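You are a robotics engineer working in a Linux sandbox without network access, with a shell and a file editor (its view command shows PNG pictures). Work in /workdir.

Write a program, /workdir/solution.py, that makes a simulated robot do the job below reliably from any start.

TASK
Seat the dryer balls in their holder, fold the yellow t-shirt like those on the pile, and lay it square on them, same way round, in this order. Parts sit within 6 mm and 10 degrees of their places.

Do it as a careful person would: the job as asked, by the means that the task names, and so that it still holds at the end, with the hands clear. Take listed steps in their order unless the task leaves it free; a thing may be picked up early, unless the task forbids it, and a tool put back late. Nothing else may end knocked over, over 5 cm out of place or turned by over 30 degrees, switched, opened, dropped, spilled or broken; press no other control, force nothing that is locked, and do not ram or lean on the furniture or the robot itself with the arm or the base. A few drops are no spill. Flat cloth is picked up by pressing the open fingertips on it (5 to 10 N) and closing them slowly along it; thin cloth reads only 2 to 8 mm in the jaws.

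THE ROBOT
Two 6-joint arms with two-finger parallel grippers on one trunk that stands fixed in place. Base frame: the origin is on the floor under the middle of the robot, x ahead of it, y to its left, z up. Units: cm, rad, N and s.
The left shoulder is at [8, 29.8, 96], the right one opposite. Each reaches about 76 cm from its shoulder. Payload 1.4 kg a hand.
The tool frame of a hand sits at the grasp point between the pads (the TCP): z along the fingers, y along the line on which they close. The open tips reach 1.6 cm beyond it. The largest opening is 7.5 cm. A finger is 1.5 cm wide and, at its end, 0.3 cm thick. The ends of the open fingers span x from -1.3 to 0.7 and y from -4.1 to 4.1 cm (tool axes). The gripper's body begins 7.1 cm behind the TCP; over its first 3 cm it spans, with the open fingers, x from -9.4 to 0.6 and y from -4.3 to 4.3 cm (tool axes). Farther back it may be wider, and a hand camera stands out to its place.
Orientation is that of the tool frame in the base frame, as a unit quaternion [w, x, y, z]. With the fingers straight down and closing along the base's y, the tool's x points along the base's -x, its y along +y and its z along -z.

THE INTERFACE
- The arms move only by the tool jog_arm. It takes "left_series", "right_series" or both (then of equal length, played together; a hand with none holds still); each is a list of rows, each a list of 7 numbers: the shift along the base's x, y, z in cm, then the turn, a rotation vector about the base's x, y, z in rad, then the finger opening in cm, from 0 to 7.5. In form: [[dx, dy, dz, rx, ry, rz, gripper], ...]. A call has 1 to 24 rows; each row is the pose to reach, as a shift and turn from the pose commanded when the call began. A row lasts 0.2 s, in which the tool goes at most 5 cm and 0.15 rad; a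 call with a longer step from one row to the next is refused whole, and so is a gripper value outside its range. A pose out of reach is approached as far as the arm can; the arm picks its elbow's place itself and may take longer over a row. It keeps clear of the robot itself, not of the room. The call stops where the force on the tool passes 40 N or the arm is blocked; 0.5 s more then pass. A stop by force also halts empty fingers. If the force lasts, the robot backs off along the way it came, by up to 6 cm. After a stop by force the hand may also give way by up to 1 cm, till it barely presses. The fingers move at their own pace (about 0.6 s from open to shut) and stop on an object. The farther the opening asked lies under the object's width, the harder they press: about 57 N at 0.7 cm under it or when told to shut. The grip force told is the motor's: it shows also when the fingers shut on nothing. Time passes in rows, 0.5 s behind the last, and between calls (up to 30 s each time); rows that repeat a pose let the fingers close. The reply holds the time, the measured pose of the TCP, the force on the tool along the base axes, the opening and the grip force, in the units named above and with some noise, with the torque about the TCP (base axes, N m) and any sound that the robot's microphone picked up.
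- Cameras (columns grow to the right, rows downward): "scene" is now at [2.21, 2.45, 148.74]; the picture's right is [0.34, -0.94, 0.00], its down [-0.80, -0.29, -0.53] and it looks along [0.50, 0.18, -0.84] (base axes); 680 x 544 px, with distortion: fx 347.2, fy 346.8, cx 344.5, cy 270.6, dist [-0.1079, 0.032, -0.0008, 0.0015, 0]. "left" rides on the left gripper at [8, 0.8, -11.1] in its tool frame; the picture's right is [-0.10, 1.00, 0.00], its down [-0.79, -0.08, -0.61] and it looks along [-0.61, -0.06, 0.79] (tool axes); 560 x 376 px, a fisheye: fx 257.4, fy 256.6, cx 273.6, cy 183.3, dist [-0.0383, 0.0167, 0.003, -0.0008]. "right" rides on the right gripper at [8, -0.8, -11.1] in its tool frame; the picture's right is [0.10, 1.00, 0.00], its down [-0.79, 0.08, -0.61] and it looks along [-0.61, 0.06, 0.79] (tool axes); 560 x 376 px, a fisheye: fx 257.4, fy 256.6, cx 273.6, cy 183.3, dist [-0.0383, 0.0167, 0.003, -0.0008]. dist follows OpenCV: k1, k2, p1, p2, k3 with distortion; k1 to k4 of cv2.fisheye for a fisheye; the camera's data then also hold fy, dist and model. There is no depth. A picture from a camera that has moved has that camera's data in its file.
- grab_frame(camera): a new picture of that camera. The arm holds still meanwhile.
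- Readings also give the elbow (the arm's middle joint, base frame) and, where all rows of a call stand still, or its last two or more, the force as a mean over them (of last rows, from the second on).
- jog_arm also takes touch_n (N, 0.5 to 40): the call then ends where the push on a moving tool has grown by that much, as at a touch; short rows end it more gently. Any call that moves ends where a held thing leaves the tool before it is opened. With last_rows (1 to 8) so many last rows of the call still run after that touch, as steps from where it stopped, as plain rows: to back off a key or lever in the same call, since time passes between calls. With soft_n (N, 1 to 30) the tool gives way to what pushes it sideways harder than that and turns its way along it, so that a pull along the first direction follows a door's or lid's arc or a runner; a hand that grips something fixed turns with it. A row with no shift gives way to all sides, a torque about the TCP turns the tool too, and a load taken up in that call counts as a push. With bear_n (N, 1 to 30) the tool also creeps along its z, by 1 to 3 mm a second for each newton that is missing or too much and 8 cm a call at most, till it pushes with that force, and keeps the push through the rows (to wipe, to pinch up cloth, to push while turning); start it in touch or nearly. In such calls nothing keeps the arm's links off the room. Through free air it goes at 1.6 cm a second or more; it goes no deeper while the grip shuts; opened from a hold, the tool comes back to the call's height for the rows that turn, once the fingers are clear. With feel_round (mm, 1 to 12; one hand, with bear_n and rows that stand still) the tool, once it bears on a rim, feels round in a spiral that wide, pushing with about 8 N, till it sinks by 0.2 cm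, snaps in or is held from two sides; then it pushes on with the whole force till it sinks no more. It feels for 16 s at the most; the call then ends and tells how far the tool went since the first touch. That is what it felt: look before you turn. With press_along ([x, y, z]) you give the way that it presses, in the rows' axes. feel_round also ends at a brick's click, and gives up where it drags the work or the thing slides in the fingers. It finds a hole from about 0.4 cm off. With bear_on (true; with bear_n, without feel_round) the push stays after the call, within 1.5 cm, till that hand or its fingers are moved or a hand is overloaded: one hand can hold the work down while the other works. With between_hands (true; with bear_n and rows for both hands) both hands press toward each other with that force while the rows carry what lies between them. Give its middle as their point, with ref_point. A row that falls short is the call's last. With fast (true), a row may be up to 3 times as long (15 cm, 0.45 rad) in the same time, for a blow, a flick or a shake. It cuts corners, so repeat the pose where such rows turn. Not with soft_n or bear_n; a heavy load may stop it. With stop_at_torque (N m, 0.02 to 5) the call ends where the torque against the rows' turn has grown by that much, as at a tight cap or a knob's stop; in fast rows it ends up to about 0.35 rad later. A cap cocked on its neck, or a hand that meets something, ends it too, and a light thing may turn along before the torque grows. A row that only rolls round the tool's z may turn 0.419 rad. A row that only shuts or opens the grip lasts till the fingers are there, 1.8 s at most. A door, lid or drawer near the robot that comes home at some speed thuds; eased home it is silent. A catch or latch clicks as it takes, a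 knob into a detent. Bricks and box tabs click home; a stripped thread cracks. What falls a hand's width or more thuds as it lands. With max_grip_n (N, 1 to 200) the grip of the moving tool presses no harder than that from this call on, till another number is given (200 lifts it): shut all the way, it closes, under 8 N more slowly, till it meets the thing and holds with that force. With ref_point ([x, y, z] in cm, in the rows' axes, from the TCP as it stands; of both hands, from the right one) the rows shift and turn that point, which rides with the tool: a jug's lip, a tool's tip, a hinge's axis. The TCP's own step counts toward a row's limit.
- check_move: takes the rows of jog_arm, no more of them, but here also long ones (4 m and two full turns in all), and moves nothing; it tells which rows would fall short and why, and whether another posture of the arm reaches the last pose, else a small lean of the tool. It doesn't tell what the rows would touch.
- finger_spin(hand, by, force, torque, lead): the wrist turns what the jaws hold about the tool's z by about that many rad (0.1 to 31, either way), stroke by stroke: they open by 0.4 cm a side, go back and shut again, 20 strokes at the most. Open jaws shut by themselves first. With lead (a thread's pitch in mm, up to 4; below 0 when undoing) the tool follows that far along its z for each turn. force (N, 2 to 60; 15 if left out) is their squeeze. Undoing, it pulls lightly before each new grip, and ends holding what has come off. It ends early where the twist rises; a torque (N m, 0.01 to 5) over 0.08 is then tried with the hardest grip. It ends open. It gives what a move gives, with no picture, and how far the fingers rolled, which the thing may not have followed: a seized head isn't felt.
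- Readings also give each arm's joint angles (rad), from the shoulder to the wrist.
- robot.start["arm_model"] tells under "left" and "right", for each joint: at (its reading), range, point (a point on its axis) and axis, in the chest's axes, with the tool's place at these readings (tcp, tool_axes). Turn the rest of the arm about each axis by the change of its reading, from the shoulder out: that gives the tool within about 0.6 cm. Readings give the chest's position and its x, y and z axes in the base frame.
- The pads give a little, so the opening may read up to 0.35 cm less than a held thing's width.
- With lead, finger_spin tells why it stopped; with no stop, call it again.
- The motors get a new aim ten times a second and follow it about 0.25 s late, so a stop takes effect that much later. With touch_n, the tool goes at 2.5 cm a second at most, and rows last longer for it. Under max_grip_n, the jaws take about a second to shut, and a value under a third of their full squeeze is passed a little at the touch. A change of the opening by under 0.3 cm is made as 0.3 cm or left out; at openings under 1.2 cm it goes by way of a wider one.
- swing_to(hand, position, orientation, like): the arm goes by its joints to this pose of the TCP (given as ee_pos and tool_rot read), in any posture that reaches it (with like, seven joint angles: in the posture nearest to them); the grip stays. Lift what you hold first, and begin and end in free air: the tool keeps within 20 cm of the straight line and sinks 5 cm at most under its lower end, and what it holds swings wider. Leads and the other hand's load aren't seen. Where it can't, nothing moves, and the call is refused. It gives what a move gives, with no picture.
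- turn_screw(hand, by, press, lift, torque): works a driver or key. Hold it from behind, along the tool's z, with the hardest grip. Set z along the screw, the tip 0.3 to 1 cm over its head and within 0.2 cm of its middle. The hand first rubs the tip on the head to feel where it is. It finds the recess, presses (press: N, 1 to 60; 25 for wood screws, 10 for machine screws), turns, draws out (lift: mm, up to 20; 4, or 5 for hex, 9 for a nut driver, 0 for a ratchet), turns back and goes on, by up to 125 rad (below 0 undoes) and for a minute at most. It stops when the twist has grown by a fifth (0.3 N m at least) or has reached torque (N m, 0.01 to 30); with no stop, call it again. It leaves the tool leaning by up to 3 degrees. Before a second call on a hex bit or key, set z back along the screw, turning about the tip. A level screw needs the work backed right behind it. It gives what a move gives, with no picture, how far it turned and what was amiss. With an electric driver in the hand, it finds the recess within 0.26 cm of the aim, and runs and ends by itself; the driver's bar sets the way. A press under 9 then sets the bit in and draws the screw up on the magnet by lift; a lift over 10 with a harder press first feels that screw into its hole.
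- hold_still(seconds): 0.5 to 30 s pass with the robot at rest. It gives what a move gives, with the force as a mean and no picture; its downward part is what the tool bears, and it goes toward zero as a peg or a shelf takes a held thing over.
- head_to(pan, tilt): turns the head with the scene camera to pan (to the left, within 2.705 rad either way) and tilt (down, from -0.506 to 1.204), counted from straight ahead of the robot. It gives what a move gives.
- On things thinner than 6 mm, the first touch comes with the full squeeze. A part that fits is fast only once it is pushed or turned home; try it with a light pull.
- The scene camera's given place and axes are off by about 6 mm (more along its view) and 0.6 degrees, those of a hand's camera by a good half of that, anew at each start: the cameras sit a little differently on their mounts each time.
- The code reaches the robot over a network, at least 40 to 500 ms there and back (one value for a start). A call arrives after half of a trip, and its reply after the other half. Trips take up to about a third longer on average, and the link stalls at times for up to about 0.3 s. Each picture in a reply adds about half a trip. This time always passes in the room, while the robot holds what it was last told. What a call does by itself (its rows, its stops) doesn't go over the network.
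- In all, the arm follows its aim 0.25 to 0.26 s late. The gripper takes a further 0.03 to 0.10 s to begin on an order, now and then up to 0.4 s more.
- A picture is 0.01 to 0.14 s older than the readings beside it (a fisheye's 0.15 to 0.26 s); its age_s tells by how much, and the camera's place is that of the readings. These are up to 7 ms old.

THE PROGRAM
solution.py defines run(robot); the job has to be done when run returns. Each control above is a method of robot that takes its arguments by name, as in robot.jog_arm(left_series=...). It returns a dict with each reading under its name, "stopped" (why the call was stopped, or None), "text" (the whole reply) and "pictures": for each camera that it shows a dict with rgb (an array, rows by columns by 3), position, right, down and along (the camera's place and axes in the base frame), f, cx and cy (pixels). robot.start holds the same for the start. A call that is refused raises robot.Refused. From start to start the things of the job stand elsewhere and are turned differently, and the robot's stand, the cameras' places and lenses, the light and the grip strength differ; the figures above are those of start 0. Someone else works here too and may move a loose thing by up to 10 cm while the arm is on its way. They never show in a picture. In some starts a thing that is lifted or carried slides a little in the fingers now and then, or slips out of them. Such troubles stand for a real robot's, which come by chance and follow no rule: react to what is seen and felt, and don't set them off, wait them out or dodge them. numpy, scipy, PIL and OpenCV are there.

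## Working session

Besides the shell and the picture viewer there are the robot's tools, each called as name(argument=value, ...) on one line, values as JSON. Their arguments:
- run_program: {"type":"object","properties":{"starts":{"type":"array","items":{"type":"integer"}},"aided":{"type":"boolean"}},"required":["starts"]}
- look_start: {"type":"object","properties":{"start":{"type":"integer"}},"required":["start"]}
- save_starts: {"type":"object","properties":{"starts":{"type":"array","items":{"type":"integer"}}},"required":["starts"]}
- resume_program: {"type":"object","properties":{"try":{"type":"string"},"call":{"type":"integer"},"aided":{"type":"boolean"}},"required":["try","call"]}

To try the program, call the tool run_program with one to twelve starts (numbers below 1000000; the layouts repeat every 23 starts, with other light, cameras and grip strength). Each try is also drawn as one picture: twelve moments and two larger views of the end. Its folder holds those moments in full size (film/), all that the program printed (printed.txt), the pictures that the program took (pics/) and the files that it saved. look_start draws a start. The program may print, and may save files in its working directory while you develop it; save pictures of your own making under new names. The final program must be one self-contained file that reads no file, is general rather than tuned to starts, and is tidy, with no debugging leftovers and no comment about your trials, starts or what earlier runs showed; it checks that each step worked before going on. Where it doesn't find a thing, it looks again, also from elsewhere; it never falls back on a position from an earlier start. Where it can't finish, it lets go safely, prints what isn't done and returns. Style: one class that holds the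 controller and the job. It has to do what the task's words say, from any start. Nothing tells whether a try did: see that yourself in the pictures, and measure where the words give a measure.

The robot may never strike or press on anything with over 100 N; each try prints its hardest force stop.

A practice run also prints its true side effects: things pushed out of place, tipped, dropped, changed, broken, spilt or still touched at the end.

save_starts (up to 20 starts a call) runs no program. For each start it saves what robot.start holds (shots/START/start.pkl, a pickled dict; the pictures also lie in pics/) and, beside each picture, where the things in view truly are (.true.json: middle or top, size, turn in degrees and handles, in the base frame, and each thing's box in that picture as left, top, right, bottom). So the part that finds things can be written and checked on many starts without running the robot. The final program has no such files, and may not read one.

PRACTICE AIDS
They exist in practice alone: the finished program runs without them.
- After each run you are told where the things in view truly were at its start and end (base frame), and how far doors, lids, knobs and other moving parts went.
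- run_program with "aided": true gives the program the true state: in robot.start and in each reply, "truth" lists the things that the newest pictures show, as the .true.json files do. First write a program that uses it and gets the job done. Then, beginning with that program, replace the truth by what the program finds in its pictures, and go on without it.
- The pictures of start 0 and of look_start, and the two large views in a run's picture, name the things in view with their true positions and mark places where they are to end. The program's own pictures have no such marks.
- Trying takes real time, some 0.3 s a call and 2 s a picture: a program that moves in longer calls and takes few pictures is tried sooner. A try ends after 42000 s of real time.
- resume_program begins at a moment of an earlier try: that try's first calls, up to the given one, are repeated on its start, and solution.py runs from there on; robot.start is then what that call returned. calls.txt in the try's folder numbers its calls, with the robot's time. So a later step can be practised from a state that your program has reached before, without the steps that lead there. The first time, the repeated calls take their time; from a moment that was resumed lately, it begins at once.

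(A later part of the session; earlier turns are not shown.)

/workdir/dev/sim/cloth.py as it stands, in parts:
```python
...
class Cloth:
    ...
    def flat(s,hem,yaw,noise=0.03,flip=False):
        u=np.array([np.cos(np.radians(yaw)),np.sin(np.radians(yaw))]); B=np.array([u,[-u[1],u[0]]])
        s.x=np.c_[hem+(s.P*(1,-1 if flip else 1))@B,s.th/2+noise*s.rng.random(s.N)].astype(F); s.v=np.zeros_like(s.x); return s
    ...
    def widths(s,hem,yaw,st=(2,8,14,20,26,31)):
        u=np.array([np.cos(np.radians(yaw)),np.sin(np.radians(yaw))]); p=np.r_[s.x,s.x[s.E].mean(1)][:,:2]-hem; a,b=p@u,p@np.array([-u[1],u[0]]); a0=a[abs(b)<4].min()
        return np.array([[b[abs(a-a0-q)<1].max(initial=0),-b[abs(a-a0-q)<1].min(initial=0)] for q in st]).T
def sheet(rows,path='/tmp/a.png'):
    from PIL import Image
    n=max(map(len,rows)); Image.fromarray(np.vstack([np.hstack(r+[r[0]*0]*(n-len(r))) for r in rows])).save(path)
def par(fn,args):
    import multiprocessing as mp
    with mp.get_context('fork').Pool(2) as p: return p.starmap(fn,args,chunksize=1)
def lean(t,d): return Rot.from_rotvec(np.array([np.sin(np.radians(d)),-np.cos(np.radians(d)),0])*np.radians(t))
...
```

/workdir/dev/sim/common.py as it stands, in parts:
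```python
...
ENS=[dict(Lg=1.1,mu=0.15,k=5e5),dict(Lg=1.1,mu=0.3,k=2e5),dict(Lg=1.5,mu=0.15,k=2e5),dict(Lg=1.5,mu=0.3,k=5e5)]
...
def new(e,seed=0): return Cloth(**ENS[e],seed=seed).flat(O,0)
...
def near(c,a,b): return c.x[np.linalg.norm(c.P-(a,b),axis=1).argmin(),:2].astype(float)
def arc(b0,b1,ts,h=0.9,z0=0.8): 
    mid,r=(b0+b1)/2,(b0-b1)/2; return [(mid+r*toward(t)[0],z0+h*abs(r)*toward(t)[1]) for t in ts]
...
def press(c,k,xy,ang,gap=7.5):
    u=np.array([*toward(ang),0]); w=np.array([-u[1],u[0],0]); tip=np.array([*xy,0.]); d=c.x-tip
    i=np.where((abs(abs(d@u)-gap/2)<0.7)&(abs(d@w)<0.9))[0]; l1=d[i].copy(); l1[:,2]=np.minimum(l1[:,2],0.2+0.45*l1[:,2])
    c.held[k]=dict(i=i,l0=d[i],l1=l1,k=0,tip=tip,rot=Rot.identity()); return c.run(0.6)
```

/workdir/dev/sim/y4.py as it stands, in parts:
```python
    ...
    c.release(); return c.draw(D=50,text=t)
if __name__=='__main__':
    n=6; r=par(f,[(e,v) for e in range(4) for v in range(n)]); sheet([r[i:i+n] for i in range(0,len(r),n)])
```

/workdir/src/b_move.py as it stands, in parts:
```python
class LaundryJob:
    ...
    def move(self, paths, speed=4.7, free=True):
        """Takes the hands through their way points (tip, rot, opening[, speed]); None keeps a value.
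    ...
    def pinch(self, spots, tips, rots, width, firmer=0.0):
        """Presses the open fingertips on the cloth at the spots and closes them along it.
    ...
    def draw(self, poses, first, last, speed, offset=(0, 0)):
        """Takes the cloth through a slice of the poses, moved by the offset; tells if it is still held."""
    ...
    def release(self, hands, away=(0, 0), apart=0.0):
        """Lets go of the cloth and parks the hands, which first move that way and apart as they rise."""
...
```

```bash
cd /workdir; cat dev/sim/cloth.py dev/sim/common.py; cat dev/sim/x8.py; sed -n 314,338p runs/015_start85/solution.py; grep -n "flap(" runs/015_start85/solution.py
```

```text
"""A rough stand-in for the shirt: springs, bending, friction. For screening motions only."""
import os
os.environ['OPENBLAS_NUM_THREADS']='1'
import numpy as np, cv2, copy
from scipy import sparse
from scipy.spatial import Delaunay, cKDTree
from scipy.spatial.transform import Rotation as Rot, Slerp
F=np.float32
HALF=[(0,0),(0,13.6),(22.6,14.2),(22.3,18.6),(28.7,21.7),(33.5,11.5),(37.3,5),(36.3,2.5),(36.1,0)]
OUT=np.array(HALF+[(a,-b) for a,b in HALF[-2:0:-1]],float)
def sd(p): 
    c=(OUT*100).astype(np.float32); return np.array([cv2.pointPolygonTest(c,(float(a*100),float(b*100)),True)/100 for a,b in p])
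def mesh(h):
    B=[]
    for a,b in zip(OUT,np.roll(OUT,-1,0)):
        n=max(1,round(np.linalg.norm(b-a)/h)); B+=[a+(b-a)*k/n for k in range(n)]
    I=np.array([(0.87*h*i,h*(j+0.5*(i%2))) for i in range(40) for j in range(-25,25)]); I=I[sd(I)>0.6*h]
    P=np.r_[B,I]
    for _ in range(6):
        T=Delaunay(P).simplices; T=T[sd(P[T].mean(1))>0.1]
        E=np.unique(np.sort(np.r_[T[:,:2],T[:,1:],T[:,::2]],1),axis=0)
        A=sparse.coo_matrix((np.ones(2*len(E)),(E.ravel(),E[:,::-1].ravel()))).tocsr()
        Pn=(A@P)/np.asarray(A.sum(1)); P0=P; P=P.copy(); P[len(B):]=Pn[len(B):]
    P=P0; u,v=P[T[:,1]]-P[T[:,0]],P[T[:,2]]-P[T[:,0]]; ar=(u[:,0]*v[:,1]-u[:,1]*v[:,0])/2
    T[ar<0]=T[ar<0][:,::-1]
    return P,T,E,abs(ar)
_M={}
def dot(a,b): return np.einsum('ij,ij->i',a,b)
def cross(a,b): return np.stack([a[:,1]*b[:,2]-a[:,2]*b[:,1],a[:,2]*b[:,0]-a[:,0]*b[:,2],a[:,0]*b[:,1]-a[:,1]*b[:,0]],1)
class Cloth:
    def __init__(s,Lg=1.6,mu=0.4,muc=0.5,h=1.35,th=0.36,comp=0.1,air=3.0,k=5e5,seed=0):
        if h not in _M: _M[h]=mesh(h)
        s.P,s.T,s.E,ar=_M[h]; P,T,E=s.P,s.T,s.E; N=s.N=len(P); s.mu,s.muc,s.th,s.comp,s.air,s.k=mu,muc,th,comp,air,k
        s.dt=7e-4; m=0.866*h*h
        s.D=sparse.csr_matrix((np.tile([1,-1],len(E)).astype(F),(np.repeat(np.arange(len(E)),2),E.ravel()))); s.Dt=s.D.T.tocsr()
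        s.L=np.linalg.norm(P[E[:,0]]-P[E[:,1]],axis=1).astype(F)
        opp={}
        for t,tri in enumerate(T):
            for i in range(3): opp.setdefault(tuple(sorted((tri[i],tri[(i+1)%3]))),[]).append((tri[(i+2)%3],t))
        r,c,w=[],[],[]; cot=lambda u,v:(u@v)/abs(u[0]*v[1]-u[1]*v[0]); n=0
        for (i,j),o in opp.items():
            if len(o)<2: continue
            (p,t0),(q,t1)=o; e=P[j]-P[i]
            c01,c02,c03,c04=cot(e,P[p]-P[i]),cot(e,P[q]-P[i]),cot(-e,P[p]-P[j]),cot(-e,P[q]-P[j])
            r+=[n]*4; c+=[i,j,p,q]; w+=list(np.array([c03+c04,c01+c02,-c01-c03,-c02-c04])/np.sqrt(ar[t0]+ar[t1])); n+=1
        K=sparse.csr_matrix((w,(r,c))); s.Q=((K.T@K)*(981*Lg**3/m)).astype(F).tocsr()
        s.cb=F(min(0.012,0.5/s.dt/abs(s.Q).sum(1).max())); s.C=P[T].mean(1); s.edge=-99; s.pile=None; s.held={}; s.t=0; s.rng=np.random.default_rng(seed); s.press={}
        s.key=np.zeros(0,int); s.ft=np.zeros((0,3),F)
    def flat(s,hem,yaw,noise=0.03,flip=False):
        u=np.array([np.cos(np.radians(yaw)),np.sin(np.radians(yaw))]); B=np.array([u,[-u[1],u[0]]])
        s.x=np.c_[hem+(s.P*(1,-1 if flip else 1))@B,s.th/2+noise*s.rng.random(s.N)].astype(F); s.v=np.zeros_like(s.x); return s
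    def copy(s):
        c=copy.copy(s)
        for k in ('x','v','held','key','ft','rng','press'): setattr(c,k,copy.deepcopy(getattr(s,k)))
        return c
    def detect(s):
        x,T=s.x,s.T; X=x[T]
        pr=cKDTree(x).sparse_distance_matrix(cKDTree(X.mean(1)),1.05,output_type='ndarray'); i,t=pr['i'],pr['j']
        d=s.P[i]-s.C[t]; k=dot(d,d)>4.2; i,t=i[k],t[k]
        if s.held:
            hm=np.zeros(s.N,bool)
            for h in s.held.values(): hm[h['i']]=True
            k=~hm[i]&(hm[T[t]].sum(1)<2); i,t=i[k],t[k]
        a=X[t,0]; u=X[t,1]-a; v=X[t,2]-a; p=x[i]-a; n=cross(u,v); nn=dot(n,n)+1e-9
        b1=dot(cross(p,v),n)/nn; b2=dot(cross(u,p),n)/nn; n/=np.sqrt(nn)[:,None]; h=dot(p,n); W=np.c_[1-b1-b2,b1,b2]
        k=(W.min(1)>-0.12)&(abs(h)<s.th+0.25); i,t,W,n,h=i[k],t[k],W[k],n[k],h[k]
        key=i*10000+t; o=np.argsort(key); i,t,W,n,h,key=i[o],t[o],W[o],n[o],h[o],key[o]
        sg=np.where(h>0,1,-1).astype(F); ft=np.zeros((len(i),3),F)
        if len(s.key) and len(key):
            j=np.minimum(np.searchsorted(s.key,key),len(s.key)-1); k=s.key[j]==key; sg[k]=s.sg[j[k]]; ft[k]=s.ft[j[k]]
        s.key,s.sg,s.ft,s.n=key,sg,ft,n*sg[:,None]; M=len(i)
        s.J=sparse.csr_matrix((np.c_[np.ones(M),-W].astype(F).ravel(),np.c_[i,T[t]].ravel(),np.arange(M+1)*4),shape=(M,s.N)); s.Jt=s.J.T.tocsr()
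        cnt=np.bincount(np.c_[i,T[t]].ravel(),abs(np.c_[np.ones(M),W]).ravel(),s.N); s.w=(1/np.maximum(1,np.maximum(cnt[i],cnt[T[t]].max(1,initial=0))/3)).astype(F)
        fn=cross(X[:,1]-X[:,0],X[:,2]-X[:,0]); vn=np.stack([np.bincount(T.ravel(),np.repeat(fn[:,k],3),s.N) for k in range(3)],1); s.vn=(vn/np.linalg.norm(vn,axis=1)[:,None]).astype(F)
        # ground planes
        r=s.th/2; dx=s.edge+0.5-x[:,0]; dz=x[:,2]+0.5
        q=np.c_[-np.maximum(dx,0),0*dx,np.maximum(dz,0)]; q[(dx<=0)&(dz<=0)]=(0,0,1e-3); L=np.linalg.norm(q,axis=1)+1e-9; g=q/L[:,None]; dist=L-0.5-r; mu=np.full(s.N,s.mu)
        s.planes=[(g.astype(F),(dot(g,x)-dist).astype(F),mu.astype(F),slice(None))]
        if s.pile is not None:
            c,yaw=s.pile; u=np.array([np.cos(np.radians(yaw)),np.sin(np.radians(yaw))]); B=np.array([u,[-u[1],u[0]]])
            l=(x[:,:2]-c)@B.T; q=np.c_[(l-np.clip(l,(-7.6,-6.6),(7.6,6.6)))@B,np.maximum(x[:,2]-1.9,0)]; L=np.linalg.norm(q,axis=1)+1e-9; k=np.where(L<3.2)[0]
            if len(k): g=q[k]/L[k,None]; s.planes.append((g.astype(F),(dot(g,x[k])-(L[k]-2-r)).astype(F),np.full(len(k),s.muc,F),k))
    def sub(s,targets):
        x,v,dt=s.x,s.v,F(s.dt)
        d=s.D@x; l=np.sqrt(dot(d,d))+F(1e-6); e=l-s.L; e=np.where(e<0,e*F(s.comp),e)
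        dv=s.D@v; t=(F(s.k)*e+F(60)*dot(dv,d)/l)/l
        f=-(s.Dt@(d*t[:,None]))-s.Q@(x+s.cb*v)
        f[:,2]-=981; f-=s.vn*(F(s.air)*dot(s.vn,v))[:,None]+F(0.5)*v
        if len(s.key):
            n=s.n; rv=s.J@v; vn=dot(rv,n); pen=F(s.th)-dot(s.J@x,n)
            fn=np.maximum(F(1.2e5)*pen-F(120)*vn,0)*(pen>0)*s.w
            ft=s.ft-(rv-n*vn[:,None])*(F(1.2e5)*dt*s.w)[:,None]; lim=F(s.muc)*fn
            ft*=np.minimum(1,lim/(np.sqrt(dot(ft,ft))+F(1e-6)))[:,None]; s.ft=ft
            fv=ft-(rv-n*vn[:,None])*(F(60)*s.w)[:,None]; fv*=np.minimum(1,lim/(np.sqrt(dot(fv,fv))+F(1e-6)))[:,None]
            f+=s.Jt@(n*fn[:,None]+fv)
        v+=f*dt
        for g,o,mu,k in s.planes:
            vv=v[k]; vn=dot(vv,g); j=np.maximum(-(dot(x[k],g)-o)*F(0.5)/dt-vn,0); vt=vv-g*vn[:,None]
            v[k]=vv+g*j[:,None]-vt*np.minimum(1,mu*j/(np.sqrt(dot(vt,vt))+F(1e-6)))[:,None]
        for i,vel in targets: v[i]=vel
        x+=v*dt
    def run(s,T,poses=None):
        """poses: {hand: fn(t) -> (tip, rot)}"""
        K=12; n=max(1,round(T/(K*s.dt)))
        for q in range(n):
            s.detect(); tg=[]
            for hand,h in s.held.items():
                if poses and hand in poses: h['tip'],h['rot']=poses[hand]((q+1)/n)
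                h['k']=min(1,h['k']+K*s.dt/0.5); loc=h['l0']+(h['l1']-h['l0'])*h['k']
                p=h['tip']+h['rot'].apply(loc); p[:,2]=np.maximum(p[:,2],s.th/2 if h['tip'][0]>s.edge else -99)
                tg.append((h['i'],((p-s.x[h['i']])/(K*s.dt)).astype(F)))
            for _ in range(K): s.sub(tg)
        s.t+=T; return s
    def pinch(s,spots,width=3.5,z=0.0):
        """spots: {hand: (xy, heading of the closing line)}. The tool's turns count from here."""
        for hand,(xy,ang) in spots.items():
            u=np.array([np.cos(np.radians(ang)),np.sin(np.radians(ang)),0]); w=np.array([-u[1],u[0],0]); tip=np.array([*xy,z]); d=s.x-tip
            i=np.where((abs(d@u)<width/2+0.1)&(abs(d@w)<0.85))[0]; c=d[i]@u; zz=d[i,2]
            both=c.max()>0.25*width and c.min()<-0.25*width
            if both or True:
                lay=0.35*np.minimum(zz,1.2)
                l1=np.outer(d[i]@w,w)+np.outer(np.clip(c,-0.2,0.2)+np.sign(c)*lay*0.5,u)+np.outer(s.th/2+lay+np.maximum(width/2-abs(c),0)*0.9,[0,0,1])
            s.held[hand]=dict(i=i,l0=d[i],l1=l1,k=0,tip=tip,rot=Rot.identity())
        return s.run(0.6)
    def move(s,paths,speed=15):
        """paths: {hand: [tip or (tip, turn)]}; speed in cm/s"""
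        for stage in zip(*paths.values()):
            fn,T={},0.05
            for hand,p in zip(paths,stage):
                h=s.held[hand]; tip,rot=p if isinstance(p,tuple) and isinstance(p[1],Rot) else (p,h['rot']); tip=np.array(tip,float)
                rv=(rot*h['rot'].inv()).as_rotvec(); T=max(T,np.linalg.norm(tip-h['tip'])/speed,np.linalg.norm(rv)/0.7)
                fn[hand]=lambda k,a=h['tip'],b=tip,r=h['rot'],rv=rv:(a+(b-a)*k,Rot.from_rotvec(rv*k)*r)
            s.run(T,fn)
        return s
    def release(s,*hands,T=0.7):
        for h in hands or list(s.held): del s.held[h]
        return s.run(T)
    def draw(s,c=None,D=56,S=260,text='',side=False):
        x=s.x.astype(float); c=(x[:,:2].min(0)+x[:,:2].max(0))/2 if c is None else np.array(c,float); k=2*S/D; im=np.full((2*S,2*S,3),190,np.uint8)
        px=lambda p:np.round(np.stack([S-(p[...,1]-c[1])*k,S-(p[...,0]-c[0]+0.3*(p[...,2] if p.shape[-1]>2 else 0))*k],-1)).astype(np.int32)
        if s.edge>0: im[max(0,px(np.array([s.edge,0]))[1]):]=70
        if s.pile is not None:
            u=np.array([np.cos(np.radians(s.pile[1])),np.sin(np.radians(s.pile[1]))]); cv2.fillConvexPoly(im,px(np.c_[s.pile[0]+np.array([(9.6,8.6),(-9.6,8.6),(-9.6,-8.6),(9.6,-8.6)])@np.array([u,[-u[1],u[0]]]),[4]*4]),(150,60,60))
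        X=x[s.T]; n=cross(X[:,1]-X[:,0],X[:,2]-X[:,0]); n/=np.linalg.norm(n,axis=1)[:,None]+1e-9; up=n@np.array([-0.3,0,1])>0; sh=0.35+0.65*np.clip((n*np.where(up,1,-1)[:,None])@np.array([0.35,0.4,0.85]),0,1); Q=px(X)
        bd=sd(s.P)<0.01 if not hasattr(s,'bd') else s.bd; s.bd=bd
        for t in np.argsort(X[:,:,2].mean(1)):
            cv2.fillConvexPoly(im,Q[t],tuple(float(v) for v in np.array((225,170,40) if up[t] else (215,200,90))*sh[t]))
            if bd[s.T[t]].sum()==2: cv2.polylines(im,[Q[t][bd[s.T[t]]]],False,(70,40,0),2)
        for h in s.held.values(): cv2.circle(im,tuple(px(h['tip'])),5,(0,0,255),-1)
        im=cv2.resize(im,(S,S),interpolation=cv2.INTER_AREA)
        for j,l in enumerate(text.split('\n')): cv2.putText(im,l,(2,10+11*j),0,0.36,(200,0,0),1)
        return im
    def widths(s,hem,yaw,st=(2,8,14,20,26,31)):
        u=np.array([np.cos(np.radians(yaw)),np.sin(np.radians(yaw))]); p=np.r_[s.x,s.x[s.E].mean(1)][:,:2]-hem; a,b=p@u,p@np.array([-u[1],u[0]]); a0=a[abs(b)<4].min()
        return np.array([[b[abs(a-a0-q)<1].max(initial=0),-b[abs(a-a0-q)<1].min(initial=0)] for q in st]).T
def sheet(rows,path='/tmp/a.png'):
    from PIL import Image
    n=max(map(len,rows)); Image.fromarray(np.vstack([np.hstack(r+[r[0]*0]*(n-len(r))) for r in rows])).save(path)
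def par(fn,args):
    import multiprocessing as mp
    with mp.get_context('fork').Pool(2) as p: return p.starmap(fn,args,chunksize=1)
def lean(t,d): return Rot.from_rotvec(np.array([np.sin(np.radians(d)),-np.cos(np.radians(d)),0])*np.radians(t))
def zrot(a): return Rot.from_euler('z',a,degrees=True)
def toward(a): return np.array([np.cos(np.radians(a)),np.sin(np.radians(a))])
np.set_printoptions(precision=1,suppress=True,linewidth=170)
from cloth import *
ENS=[dict(Lg=1.1,mu=0.15,k=5e5),dict(Lg=1.1,mu=0.3,k=2e5),dict(Lg=1.5,mu=0.15,k=2e5),dict(Lg=1.5,mu=0.3,k=5e5)]
O=np.zeros(2)
def new(e,seed=0): return Cloth(**ENS[e],seed=seed).flat(O,0)
def pts(c): return np.r_[c.x,c.x[c.E].mean(1),c.x[c.T].mean(1)][:,:2]
def rect(c):
    im=np.zeros((600,600),np.uint8); m=c.x[:,:2].mean(0)
    for t in np.round((c.x[c.T][:,:,:2]-m)*10+300).astype(np.int32): cv2.fillConvexPoly(im,t,1)
    ct=max(cv2.findContours(im,0,1)[0],key=len); P=(ct[:,0]-300)/10+m
    return P,im.sum()/100
def packet(c,yaw=0):
    P,area=rect(c); loc=lambda y:P@np.array([toward(y),toward(y+90)]).T
    y=min(yaw+np.arange(-44,45.),key=lambda y:np.ptp(loc(y),axis=0).prod()); l=loc(y); L,W=np.ptp(l,axis=0)
    return (l.min(0)+l.max(0))/2@np.array([toward(y),toward(y+90)]),y,L,W,area/L/W
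def ptext(c,yaw=0):
    m,y,L,W,f=packet(c,yaw); return f'L{L:.1f} W{W:.1f} fill{f:.2f} y{y:.0f} z{c.x[:,2].max():.1f}'
def near(c,a,b): return c.x[np.linalg.norm(c.P-(a,b),axis=1).argmin(),:2].astype(float)
def arc(b0,b1,ts,h=0.9,z0=0.8): 
    mid,r=(b0+b1)/2,(b0-b1)/2; return [(mid+r*toward(t)[0],z0+h*abs(r)*toward(t)[1]) for t in ts]
def wtext(c): 
    w=c.widths(O,0); return f'{w[0]}\n{w[1]}'
import pickle
def cached(name,fn):
    p=f'/tmp/sim_{name}.pkl'
    if not os.path.exists(p): pickle.dump(fn(),open(p,'wb'))
    return pickle.load(open(p,'rb'))
def strip(e,hem=6.3,end=0.3,ln=35):
    c=new(e)
    for s in (1,-1):
        a,b=near(c,26.5,20*s); b*=s; a2,b2=near(c,1,12.6*s); b2*=s; c.pinch({'c':((a,s*b),90),'h':((a2,s*b2),0)})
        ts=(35,80,130)
        c.move({'c':[(a,s*q,z) for q,z in arc(b,end,ts)+[(end,2.3)]],'h':[((a2-0.5,s*q,z),lean(ln*t,90*s)) for (q,z),t in zip(arc(b2,hem,ts)+[(hem,1.5)],(0.2,0.5,0.8,1))]},16); c.release()
    return c
def half(c,kind,inb=2.0,ang=0,taut=0.6,over=2.0,ln=0,width=3.2,hz=2.6):
    P=pts(c); top=P[:,0].max(); hem=P[abs(P[:,1])<4,0].min(); sp={}
    for s in (1,-1):
        if kind=='hem': b=(s*P[abs(P[:,0]-hem-3)<1,1]).max()-inb; a=P[abs(P[:,1]-s*b)<0.5,0].min()+1.1
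        else: b=(s*P[abs(P[:,0]-top+6)<1,1]).max()-inb; a=P[abs(P[:,1]-s*b)<0.5,0].max()-1.0
        sp[s]=(a,s*b)
    c.pinch({s:(sp[s],ang*s) for s in sp},width); paths={}
    for s,(a,b) in sp.items():
        end=top-over-1.1 if kind=='hem' else hem+top-a-over
        paths[s]=[((q,b+s*taut,z),lean(ln*t,180 if kind=='hem' else 0)) for (q,z),t in zip(arc(a,end,(20,45,70,95,120,150),0.85)+[(end,hz)],(0,0.2,0.4,0.6,0.8,1,1))]
    c.move(paths,17); return c.release()
def go(f,*a): return f(*a)
def pack(e): return cached(f'pack{e}',lambda:half(cached(f'strip{e}',lambda:strip(e)),'hem',2.2,0,ln=-40,over=1.5))
def inside(c,p,d):
    P,_=rect(c); G=p+np.stack(np.meshgrid(*[np.arange(-7,7,0.2)]*2),-1).reshape(-1,2); ct=(P*100).astype(np.float32)
    ok=np.array([cv2.pointPolygonTest(ct,(float(a*100),float(b*100)),True) for a,b in G])>d*100; G=G[ok]; return G[np.linalg.norm(G-p,axis=1).argmin()]
def R2(a): return np.array([toward(a),toward(a+90)])
def score(c):
    m,y,L,W,f=packet(c,c.pile[1]); d=(m-c.pile[0])@R2(c.pile[1]).T; return f'{ptext(c,c.pile[1])}\noff{d}'
def rot(c,ang,to):
    m=packet(c)[0]; c.x[:,:2]=(c.x[:,:2]-m)@R2(ang)+to; c.v*=0; c.key=c.key[:0]; return c
def shp(e): return rot(cached(f'shq{e}',lambda:half(cached(f'stripn{e}',lambda:strip(e,5.3,-1.5)),'sh',2,0,ln=40)),180,(0,0))
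def hd(u): return np.degrees(np.arctan2(u[1],u[0]))
def un(u): return u/np.linalg.norm(u)
def stripn(e): return cached(f'stripn{e}',lambda:strip(e,5.3,-1.5))
def shoulders(c,b=6.0,d=1.0,ang=0,taut=0.6,fw=25,inw=28,hk=0.85,hz=2.6,width=3.2,over=2.0,pull=0,sp=17,tug=0):
    P=pts(c); top=P[:,0].max(); hem=P[abs(P[:,1])<4,0].min(); q=P[abs(P[:,0]-top+6)<1,1]; mid=(q.max()+q.min())/2
    S={s:(P[abs(P[:,1]-mid-s*b)<0.5,0].max()-d,mid+s*b) for s in ((1,-1) if b else (0,))}
    c.pinch({s:(S[s],ang*s) for s in S},width); paths={}
    for s,(a,y) in S.items():
        end=hem+pull+top-a-over; R=lambda t:lean(fw*t,180)*lean(inw*abs(s),-90*s)
        paths[s]=[((a+pull*0.2-0.5,y+s*taut,4),R(0)),((a+pull-2.2,y+s*taut,8),R(0))]
        paths[s]+=[((q,y+s*taut,z),R(t)) for (q,z),t in zip(arc(a+pull,end,(60,90,120,150),hk)+[(end-tug,hz)],(0,0.2,0.5,0.8,1))]
    c.move(paths,sp); return c.release()
def press(c,k,xy,ang,gap=7.5):
    u=np.array([*toward(ang),0]); w=np.array([-u[1],u[0],0]); tip=np.array([*xy,0.]); d=c.x-tip
    i=np.where((abs(abs(d@u)-gap/2)<0.7)&(abs(d@w)<0.9))[0]; l1=d[i].copy(); l1[:,2]=np.minimum(l1[:,2],0.2+0.45*l1[:,2])
    c.held[k]=dict(i=i,l0=d[i],l1=l1,k=0,tip=tip,rot=Rot.identity()); return c.run(0.6)
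from common import *
def f(e,kw):
    c=shoulders(stripn(e),**kw); return [c.draw(None,text=' '.join(f'{k}{v}' for k,v in kw.items())+'\n'+ptext(c),S=185,D=32)]
V=[{},dict(d=2),dict(d=2,ang=90),dict(d=1.5,ang=45),dict(d=2,b=4.5),dict(d=2,hk=0.5),dict(d=2,inw=0),dict(d=2,pull=8),dict(b=0,d=1.5,ang=0),dict(b=0,d=5,ang=0)]
R=par(f,[(e,v) for v in V for e in range(4)])
sheet([sum(R[e::4],[]) for e in range(4)])
    def axes(width=None,side=0):
        nonlocal o,u,v,yaw,L
        o,u,w,L=b.frame(yaw,width,side); v=perp(u); yaw=ang(u); return w
    v=None; W=lambda a,bb,z=74: at(o+u*a+v*bb,z)
    def flap(h,a,e,e1,a1,roll):
        sg=-SIDE[h]; r=e1-F
        route=[W(a,sg*e)]+[W(a+(a1-a)*t/180,sg*(F+r*np.cos(np.radians(t))),74.6+r*0.8*np.sin(np.radians(t))) for t in (35,80,130)]+[W(a1,sg*(F-r+0.5),75.3+roll/80)]
        b.carry({h:route},{h:yaw-180},speed=3.2,span=30,spin=[Rot.from_rotvec(at(-u,0)*SIDE[h]*np.radians(roll*k)) for k in(0,0,.3,.7,1)])
    Wd=axes(); roll=[0,35,35,0,35,35][var]
    for h in HANDS:
        sg=-SIDE[h]
        for what in [('sleeve','corner'),('sleeve','corner'),('corner','sleeve')][var%3]:
            C=np.c_[(b.view.C-o)@u,(b.view.C-o)@v*sg]
            if what=='sleeve':
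                up=C[C[:,0]>16]; q=up[up[:,1]>up[:,1].max()-1.0].mean(0); q=b.inward(W(q[0],sg*q[1])[:2],0.8); q=V((q-o)@u,(q-o)@v*sg); print('  sleeve',h,q)
                flap(h,q[0],q[1],max(q[1],[19.5,19.5,18.5,18.5,20.5,19.5][var]),q[0],roll)
            else:
                e=np.median(C[(abs(C[:,0]-3.5)<1)&(C[:,1]>5),1])-0.7; flap(h,3.5,e,e,3.0,roll)
            b.look(what+h)
            if h=='left': axes(Wd,1)
            else: axes(2*Fl,-1)
        if h=='left':
            C=np.c_[(b.view.C-o)@u,(b.view.C-o)@v*sg]; Fl=np.median(C[(abs(C[:,0]-12)<10)&(C[:,1]>3),1]); print('  Fl',Fl)
    Wd=axes(); C=np.c_[(b.view.C-o)@u,(b.view.C-o)@v]; top=C[C[:,0]>L-5]; mid=(top[:,1].min()+top[:,1].max())/2
    def over(a0,a1):
318:    def flap(h,a,e,e1,a1,roll):
329:                flap(h,q[0],q[1],max(q[1],[19.5,19.5,18.5,18.5,20.5,19.5][var]),q[0],roll)
331:                e=np.median(C[(abs(C[:,0]-3.5)<1)&(C[:,1]>5),1])-0.7; flap(h,3.5,e,e,3.0,roll)
```

```bash
cd /workdir/dev/sim; cat > z1.py <<'EOF'
from common import *
import common
common.ENS[:]=[dict(Lg=1.1,mu=0.15,k=5e5),dict(Lg=1.5,mu=0.12,k=5e5),dict(Lg=1.9,mu=0.15,k=5e5),dict(Lg=1.9,mu=0.3,k=5e5)]
def side(c,s,g=(27.5,20.5),end=0,st=(4.5,-1.5),h=0.9,pr=None,ang=90,ln=40,ez=2.6,sp=16):
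    a,b=near(c,g[0],g[1]*s); b*=s
    if pr: press(c,'p',(pr[0],pr[1]*s),90,4.5)
    c.pinch({'c':((a,s*b),ang)})
    P=[((a,s*q,z),lean(ln*t,180)) for (q,z),t in zip(arc(b,end,(35,80,130),h)+[(end,ez)],(0.15,0.5,0.8,1))]
    c.move({'c':P},sp)
    if st: c.move({'c':[(a+st[0],s*(end+st[1]),ez),(a+st[0],s*(end+st[1]),2)]},6)
    return c.release()
def f(e,kw):
    c=side(new(e),1,**kw); w=c.widths(O,0); 
    return [c.draw((18,-3),text=' '.join(f'{k}{v}' for k,v in kw.items()).replace(', ',',')+f'\n{w[0]}\nhem{c.x[abs(c.x[:,1])<4,0].min():.1f} R{w[1][1]:.1f}',S=190,D=48)]
if __name__=='__main__':
    V=[dict(),dict(pr=(8,-8)),dict(end=-4,st=None),dict(end=-4,st=(3,0)),dict(g=(24,18.2),end=-3,st=None),dict(g=(24,18.2),end=-3,st=(3,0)),dict(g=(24,18.2),end=-3,st=(3,0),h=0.6),dict(g=(21,13),end=1,st=(1,0))]
    R=par(f,[(e,v) for v in V for e in range(4)])
    sheet([sum(R[e::4],[]) for e in range(4)])
EOF
time python3 z1.py
```

```text
real	0m29.640s
user	0m58.074s
sys	0m0.076s
```

View /tmp/a.png

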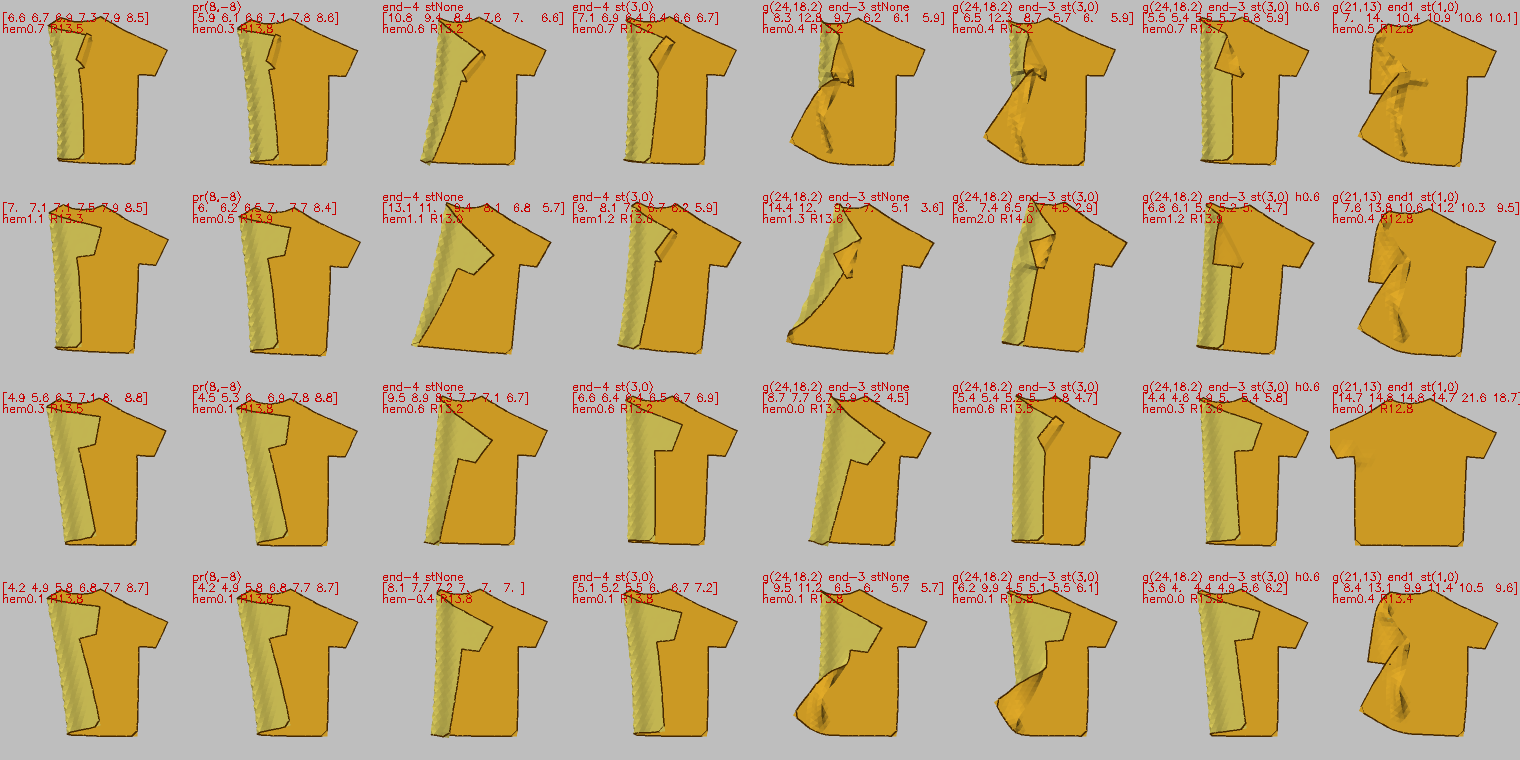

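```bash
cd /workdir/dev/sim; cat > z2.py <<'EOF'
from z1 import *
PS=[dict(Lg=L,mu=mu,muc=mc,th=th) for L in (0.9,1.3,1.8) for mu in (0.1,0.2) for mc,th in ((0.5,0.36),(1.0,0.36),(1.0,0.55))]
def g(p):
    out=[]
    for st in (None,(4.5,-1.0)):
        c=side(Cloth(**p).flat(O,0),1,end=1.5,st=st); w=c.widths(O,0)
        out.append(c.draw((18,-3),text=' '.join(f'{k}{v}' for k,v in p.items())+f'\n{w[0]}\nhem{c.x[abs(c.x[:,1])<4,0].min():.1f} R{w[1][1]:.1f}',S=190,D=48))
    return out
R=par(g,[(p,) for p in PS]); sheet([sum(R[i:i+3],[]) for i in range(0,18,3)])
EOF
time python3 z2.py
```

```text
real	0m30.626s
user	1m0.165s
sys	0m0.068s
```

View /tmp/a.png

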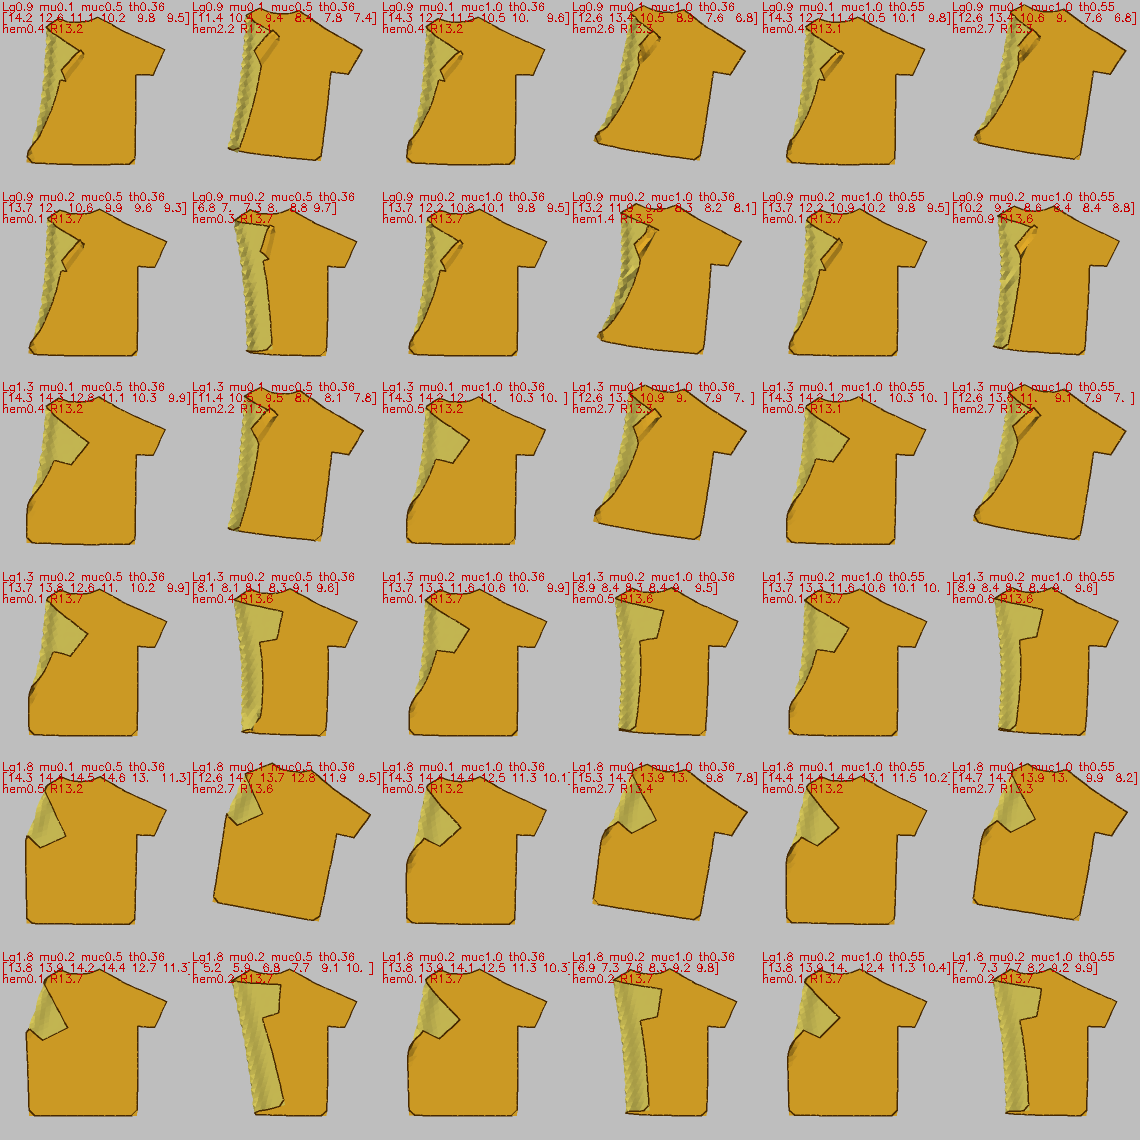

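```bash
cd /workdir/dev/sim; cat > z3.py <<'EOF'
from common import *
HARD=[dict(Lg=0.9,mu=0.1,muc=1.0),dict(Lg=0.9,mu=0.2,muc=1.0),dict(Lg=1.3,mu=0.1,muc=1.0),dict(Lg=1.3,mu=0.15,muc=0.6,th=0.5),dict(Lg=1.1,mu=0.3,muc=0.5)]
def hard(e,seed=0): return Cloth(**HARD[e],seed=seed).flat(O,0)
def side(c,s,g=(27.5,20.5),end=-2,da=(0,0.5,1.5,2.5,3),z=(3,5,5,4,2.2),pr=None,ang=90,ln=0,sp=16,over=0):
    a,b=near(c,g[0],g[1]*s); b*=s
    if pr: press(c,'p',(pr[0],pr[1]*s),90,4.5)
    c.pinch({'c':((a,s*b),ang)})
    bs=b+(end-over-b)*np.array([0.1,0.4,0.75,1,1]); bs[-1]=end
    c.move({'c':[((a+d,s*q,h),lean(ln*t,180)) for d,q,h,t in zip(da,bs,z,(0.15,0.5,0.8,1,1))]},sp)
    return c.release()
def show(c,kw):
    w=c.widths(O,0); return [c.draw((18,-3),text=' '.join(f'{k}{v}' for k,v in kw.items()).replace(', ',',')+f'\n{w[0]}\nhem{c.x[abs(c.x[:,1])<4,0].min():.1f} R{w[1][0]:.1f} {w[1][3]:.1f}',S=190,D=48)]
def f(e,kw): return show(side(hard(e),1,**kw),kw)
def table(V,f=f,n=5):
    R=par(f,[(e,v) for v in V for e in range(n)]); sheet([sum(R[e::n],[]) for e in range(n)])
if __name__=='__main__':
    table([dict(),dict(z=(2,3,3,3,2.2)),dict(z=(4,7,7,6,2.2)),dict(da=(0,0,0,3,3)),dict(da=(1,2,3,3,3)),dict(sp=23),dict(pr=(8,-8)),dict(pr=(16,-10))])
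EOF
time python3 z3.py
```

```text
real	0m30.078s
user	0m59.097s
sys	0m0.056s
```

View /tmp/a.png

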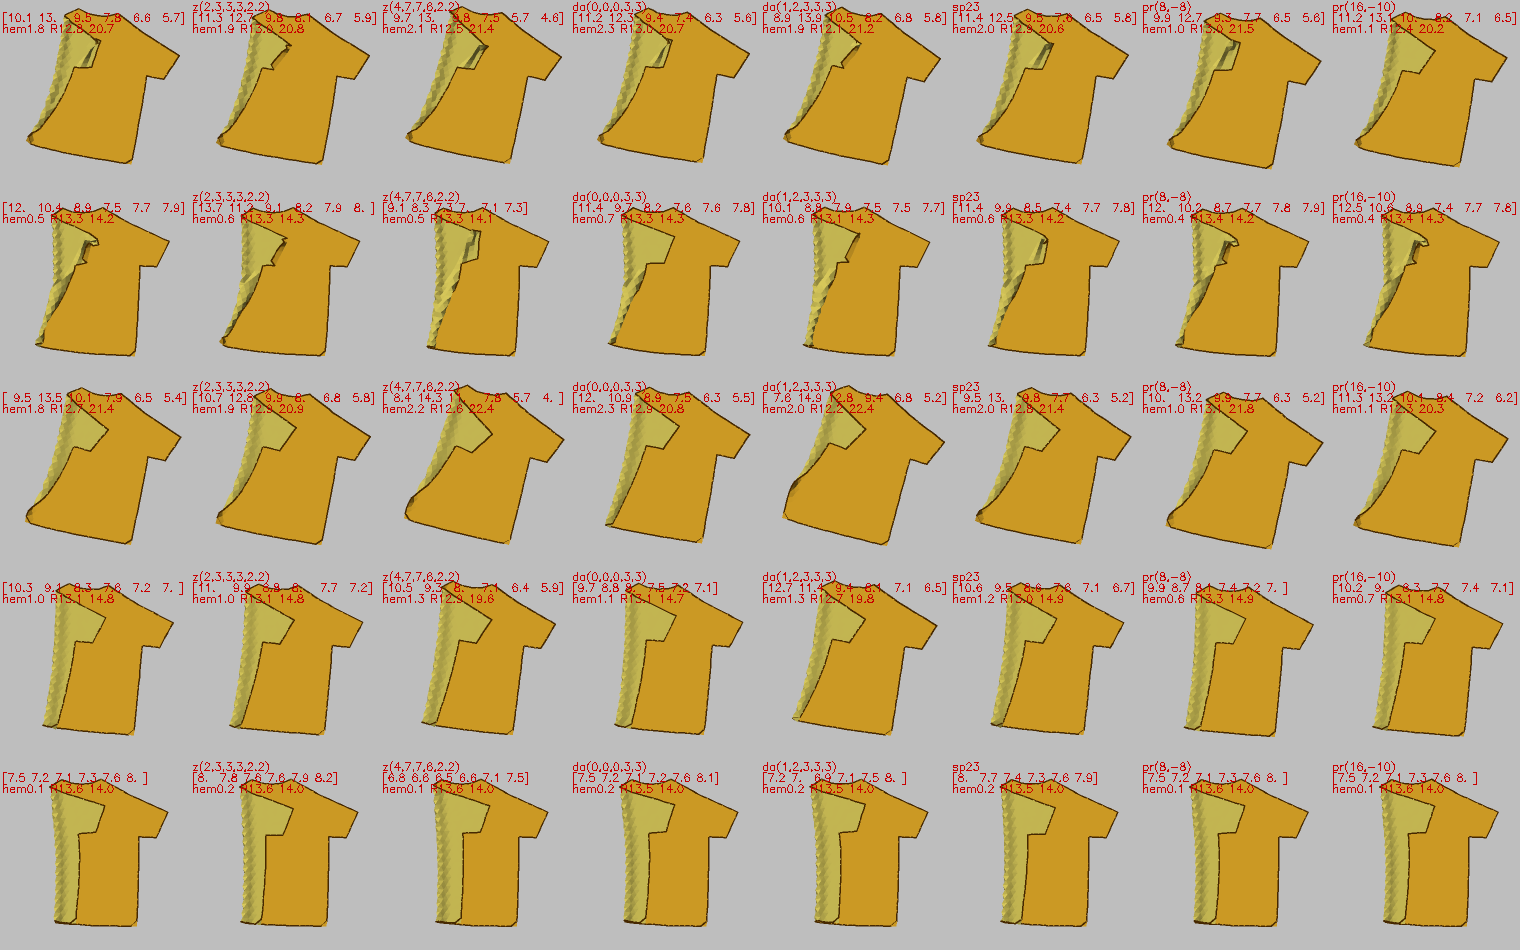

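```bash
cd /workdir/dev/sim; cat > z4.py <<'EOF'
from z3 import *
def two(c,s,g=(26.3,19.3),end=-1,hb=11.9,he=5.0,hang=90,hl=0,h=0.65,hh=0.8,taut=0.5,hz=1.5,late=0):
    a,b=near(c,g[0],g[1]*s); b*=s; a2,b2=1.4,hb
    c.pinch({'c':((a,s*b),0),'h':((a2,s*b2),hang)},3.2); ts=(35,80,130)
    C=[(a,s*q,z) for q,z in arc(b,end,ts,h)+[(end,2.3)]]
    H=[((a2-taut,s*q,z),lean(hl*t,90*s)) for (q,z),t in zip(arc(b2,he,ts,hh)+[(he,hz)],(0.2,0.5,0.8,1))]
    if late: C=C+[C[-1]]*late; H=[(a2,s*b2,0.3)]*late+H
    c.move({'c':C,'h':H},15); return c.release()
def f2(e,kw):
    return show((two if 'hb' in kw else side)(hard(e),1,**kw),kw)
if __name__=='__main__':
    table([dict(pr=(3,-1),da=(0,0,0,4,4),z=(3,5,6,6,2.2)),dict(pr=(3,-1),da=(0,0,0,6,5),z=(3,5,6,6,2.2),end=-1),dict(pr=(10,-1),da=(0,0,0,6,5),z=(3,5,6,6,2.2),end=-1),
      dict(hb=11.9),dict(hb=12.5,hang=0,he=4.5),dict(hb=12.5,hang=0,he=4.5,late=2),dict(hb=11.9,hl=-15),dict(hb=11.9,g=(30,16),end=2)],f2)
EOF
time python3 z4.py
```

```text
real	0m32.023s
user	1m2.680s
sys	0m0.076s
```

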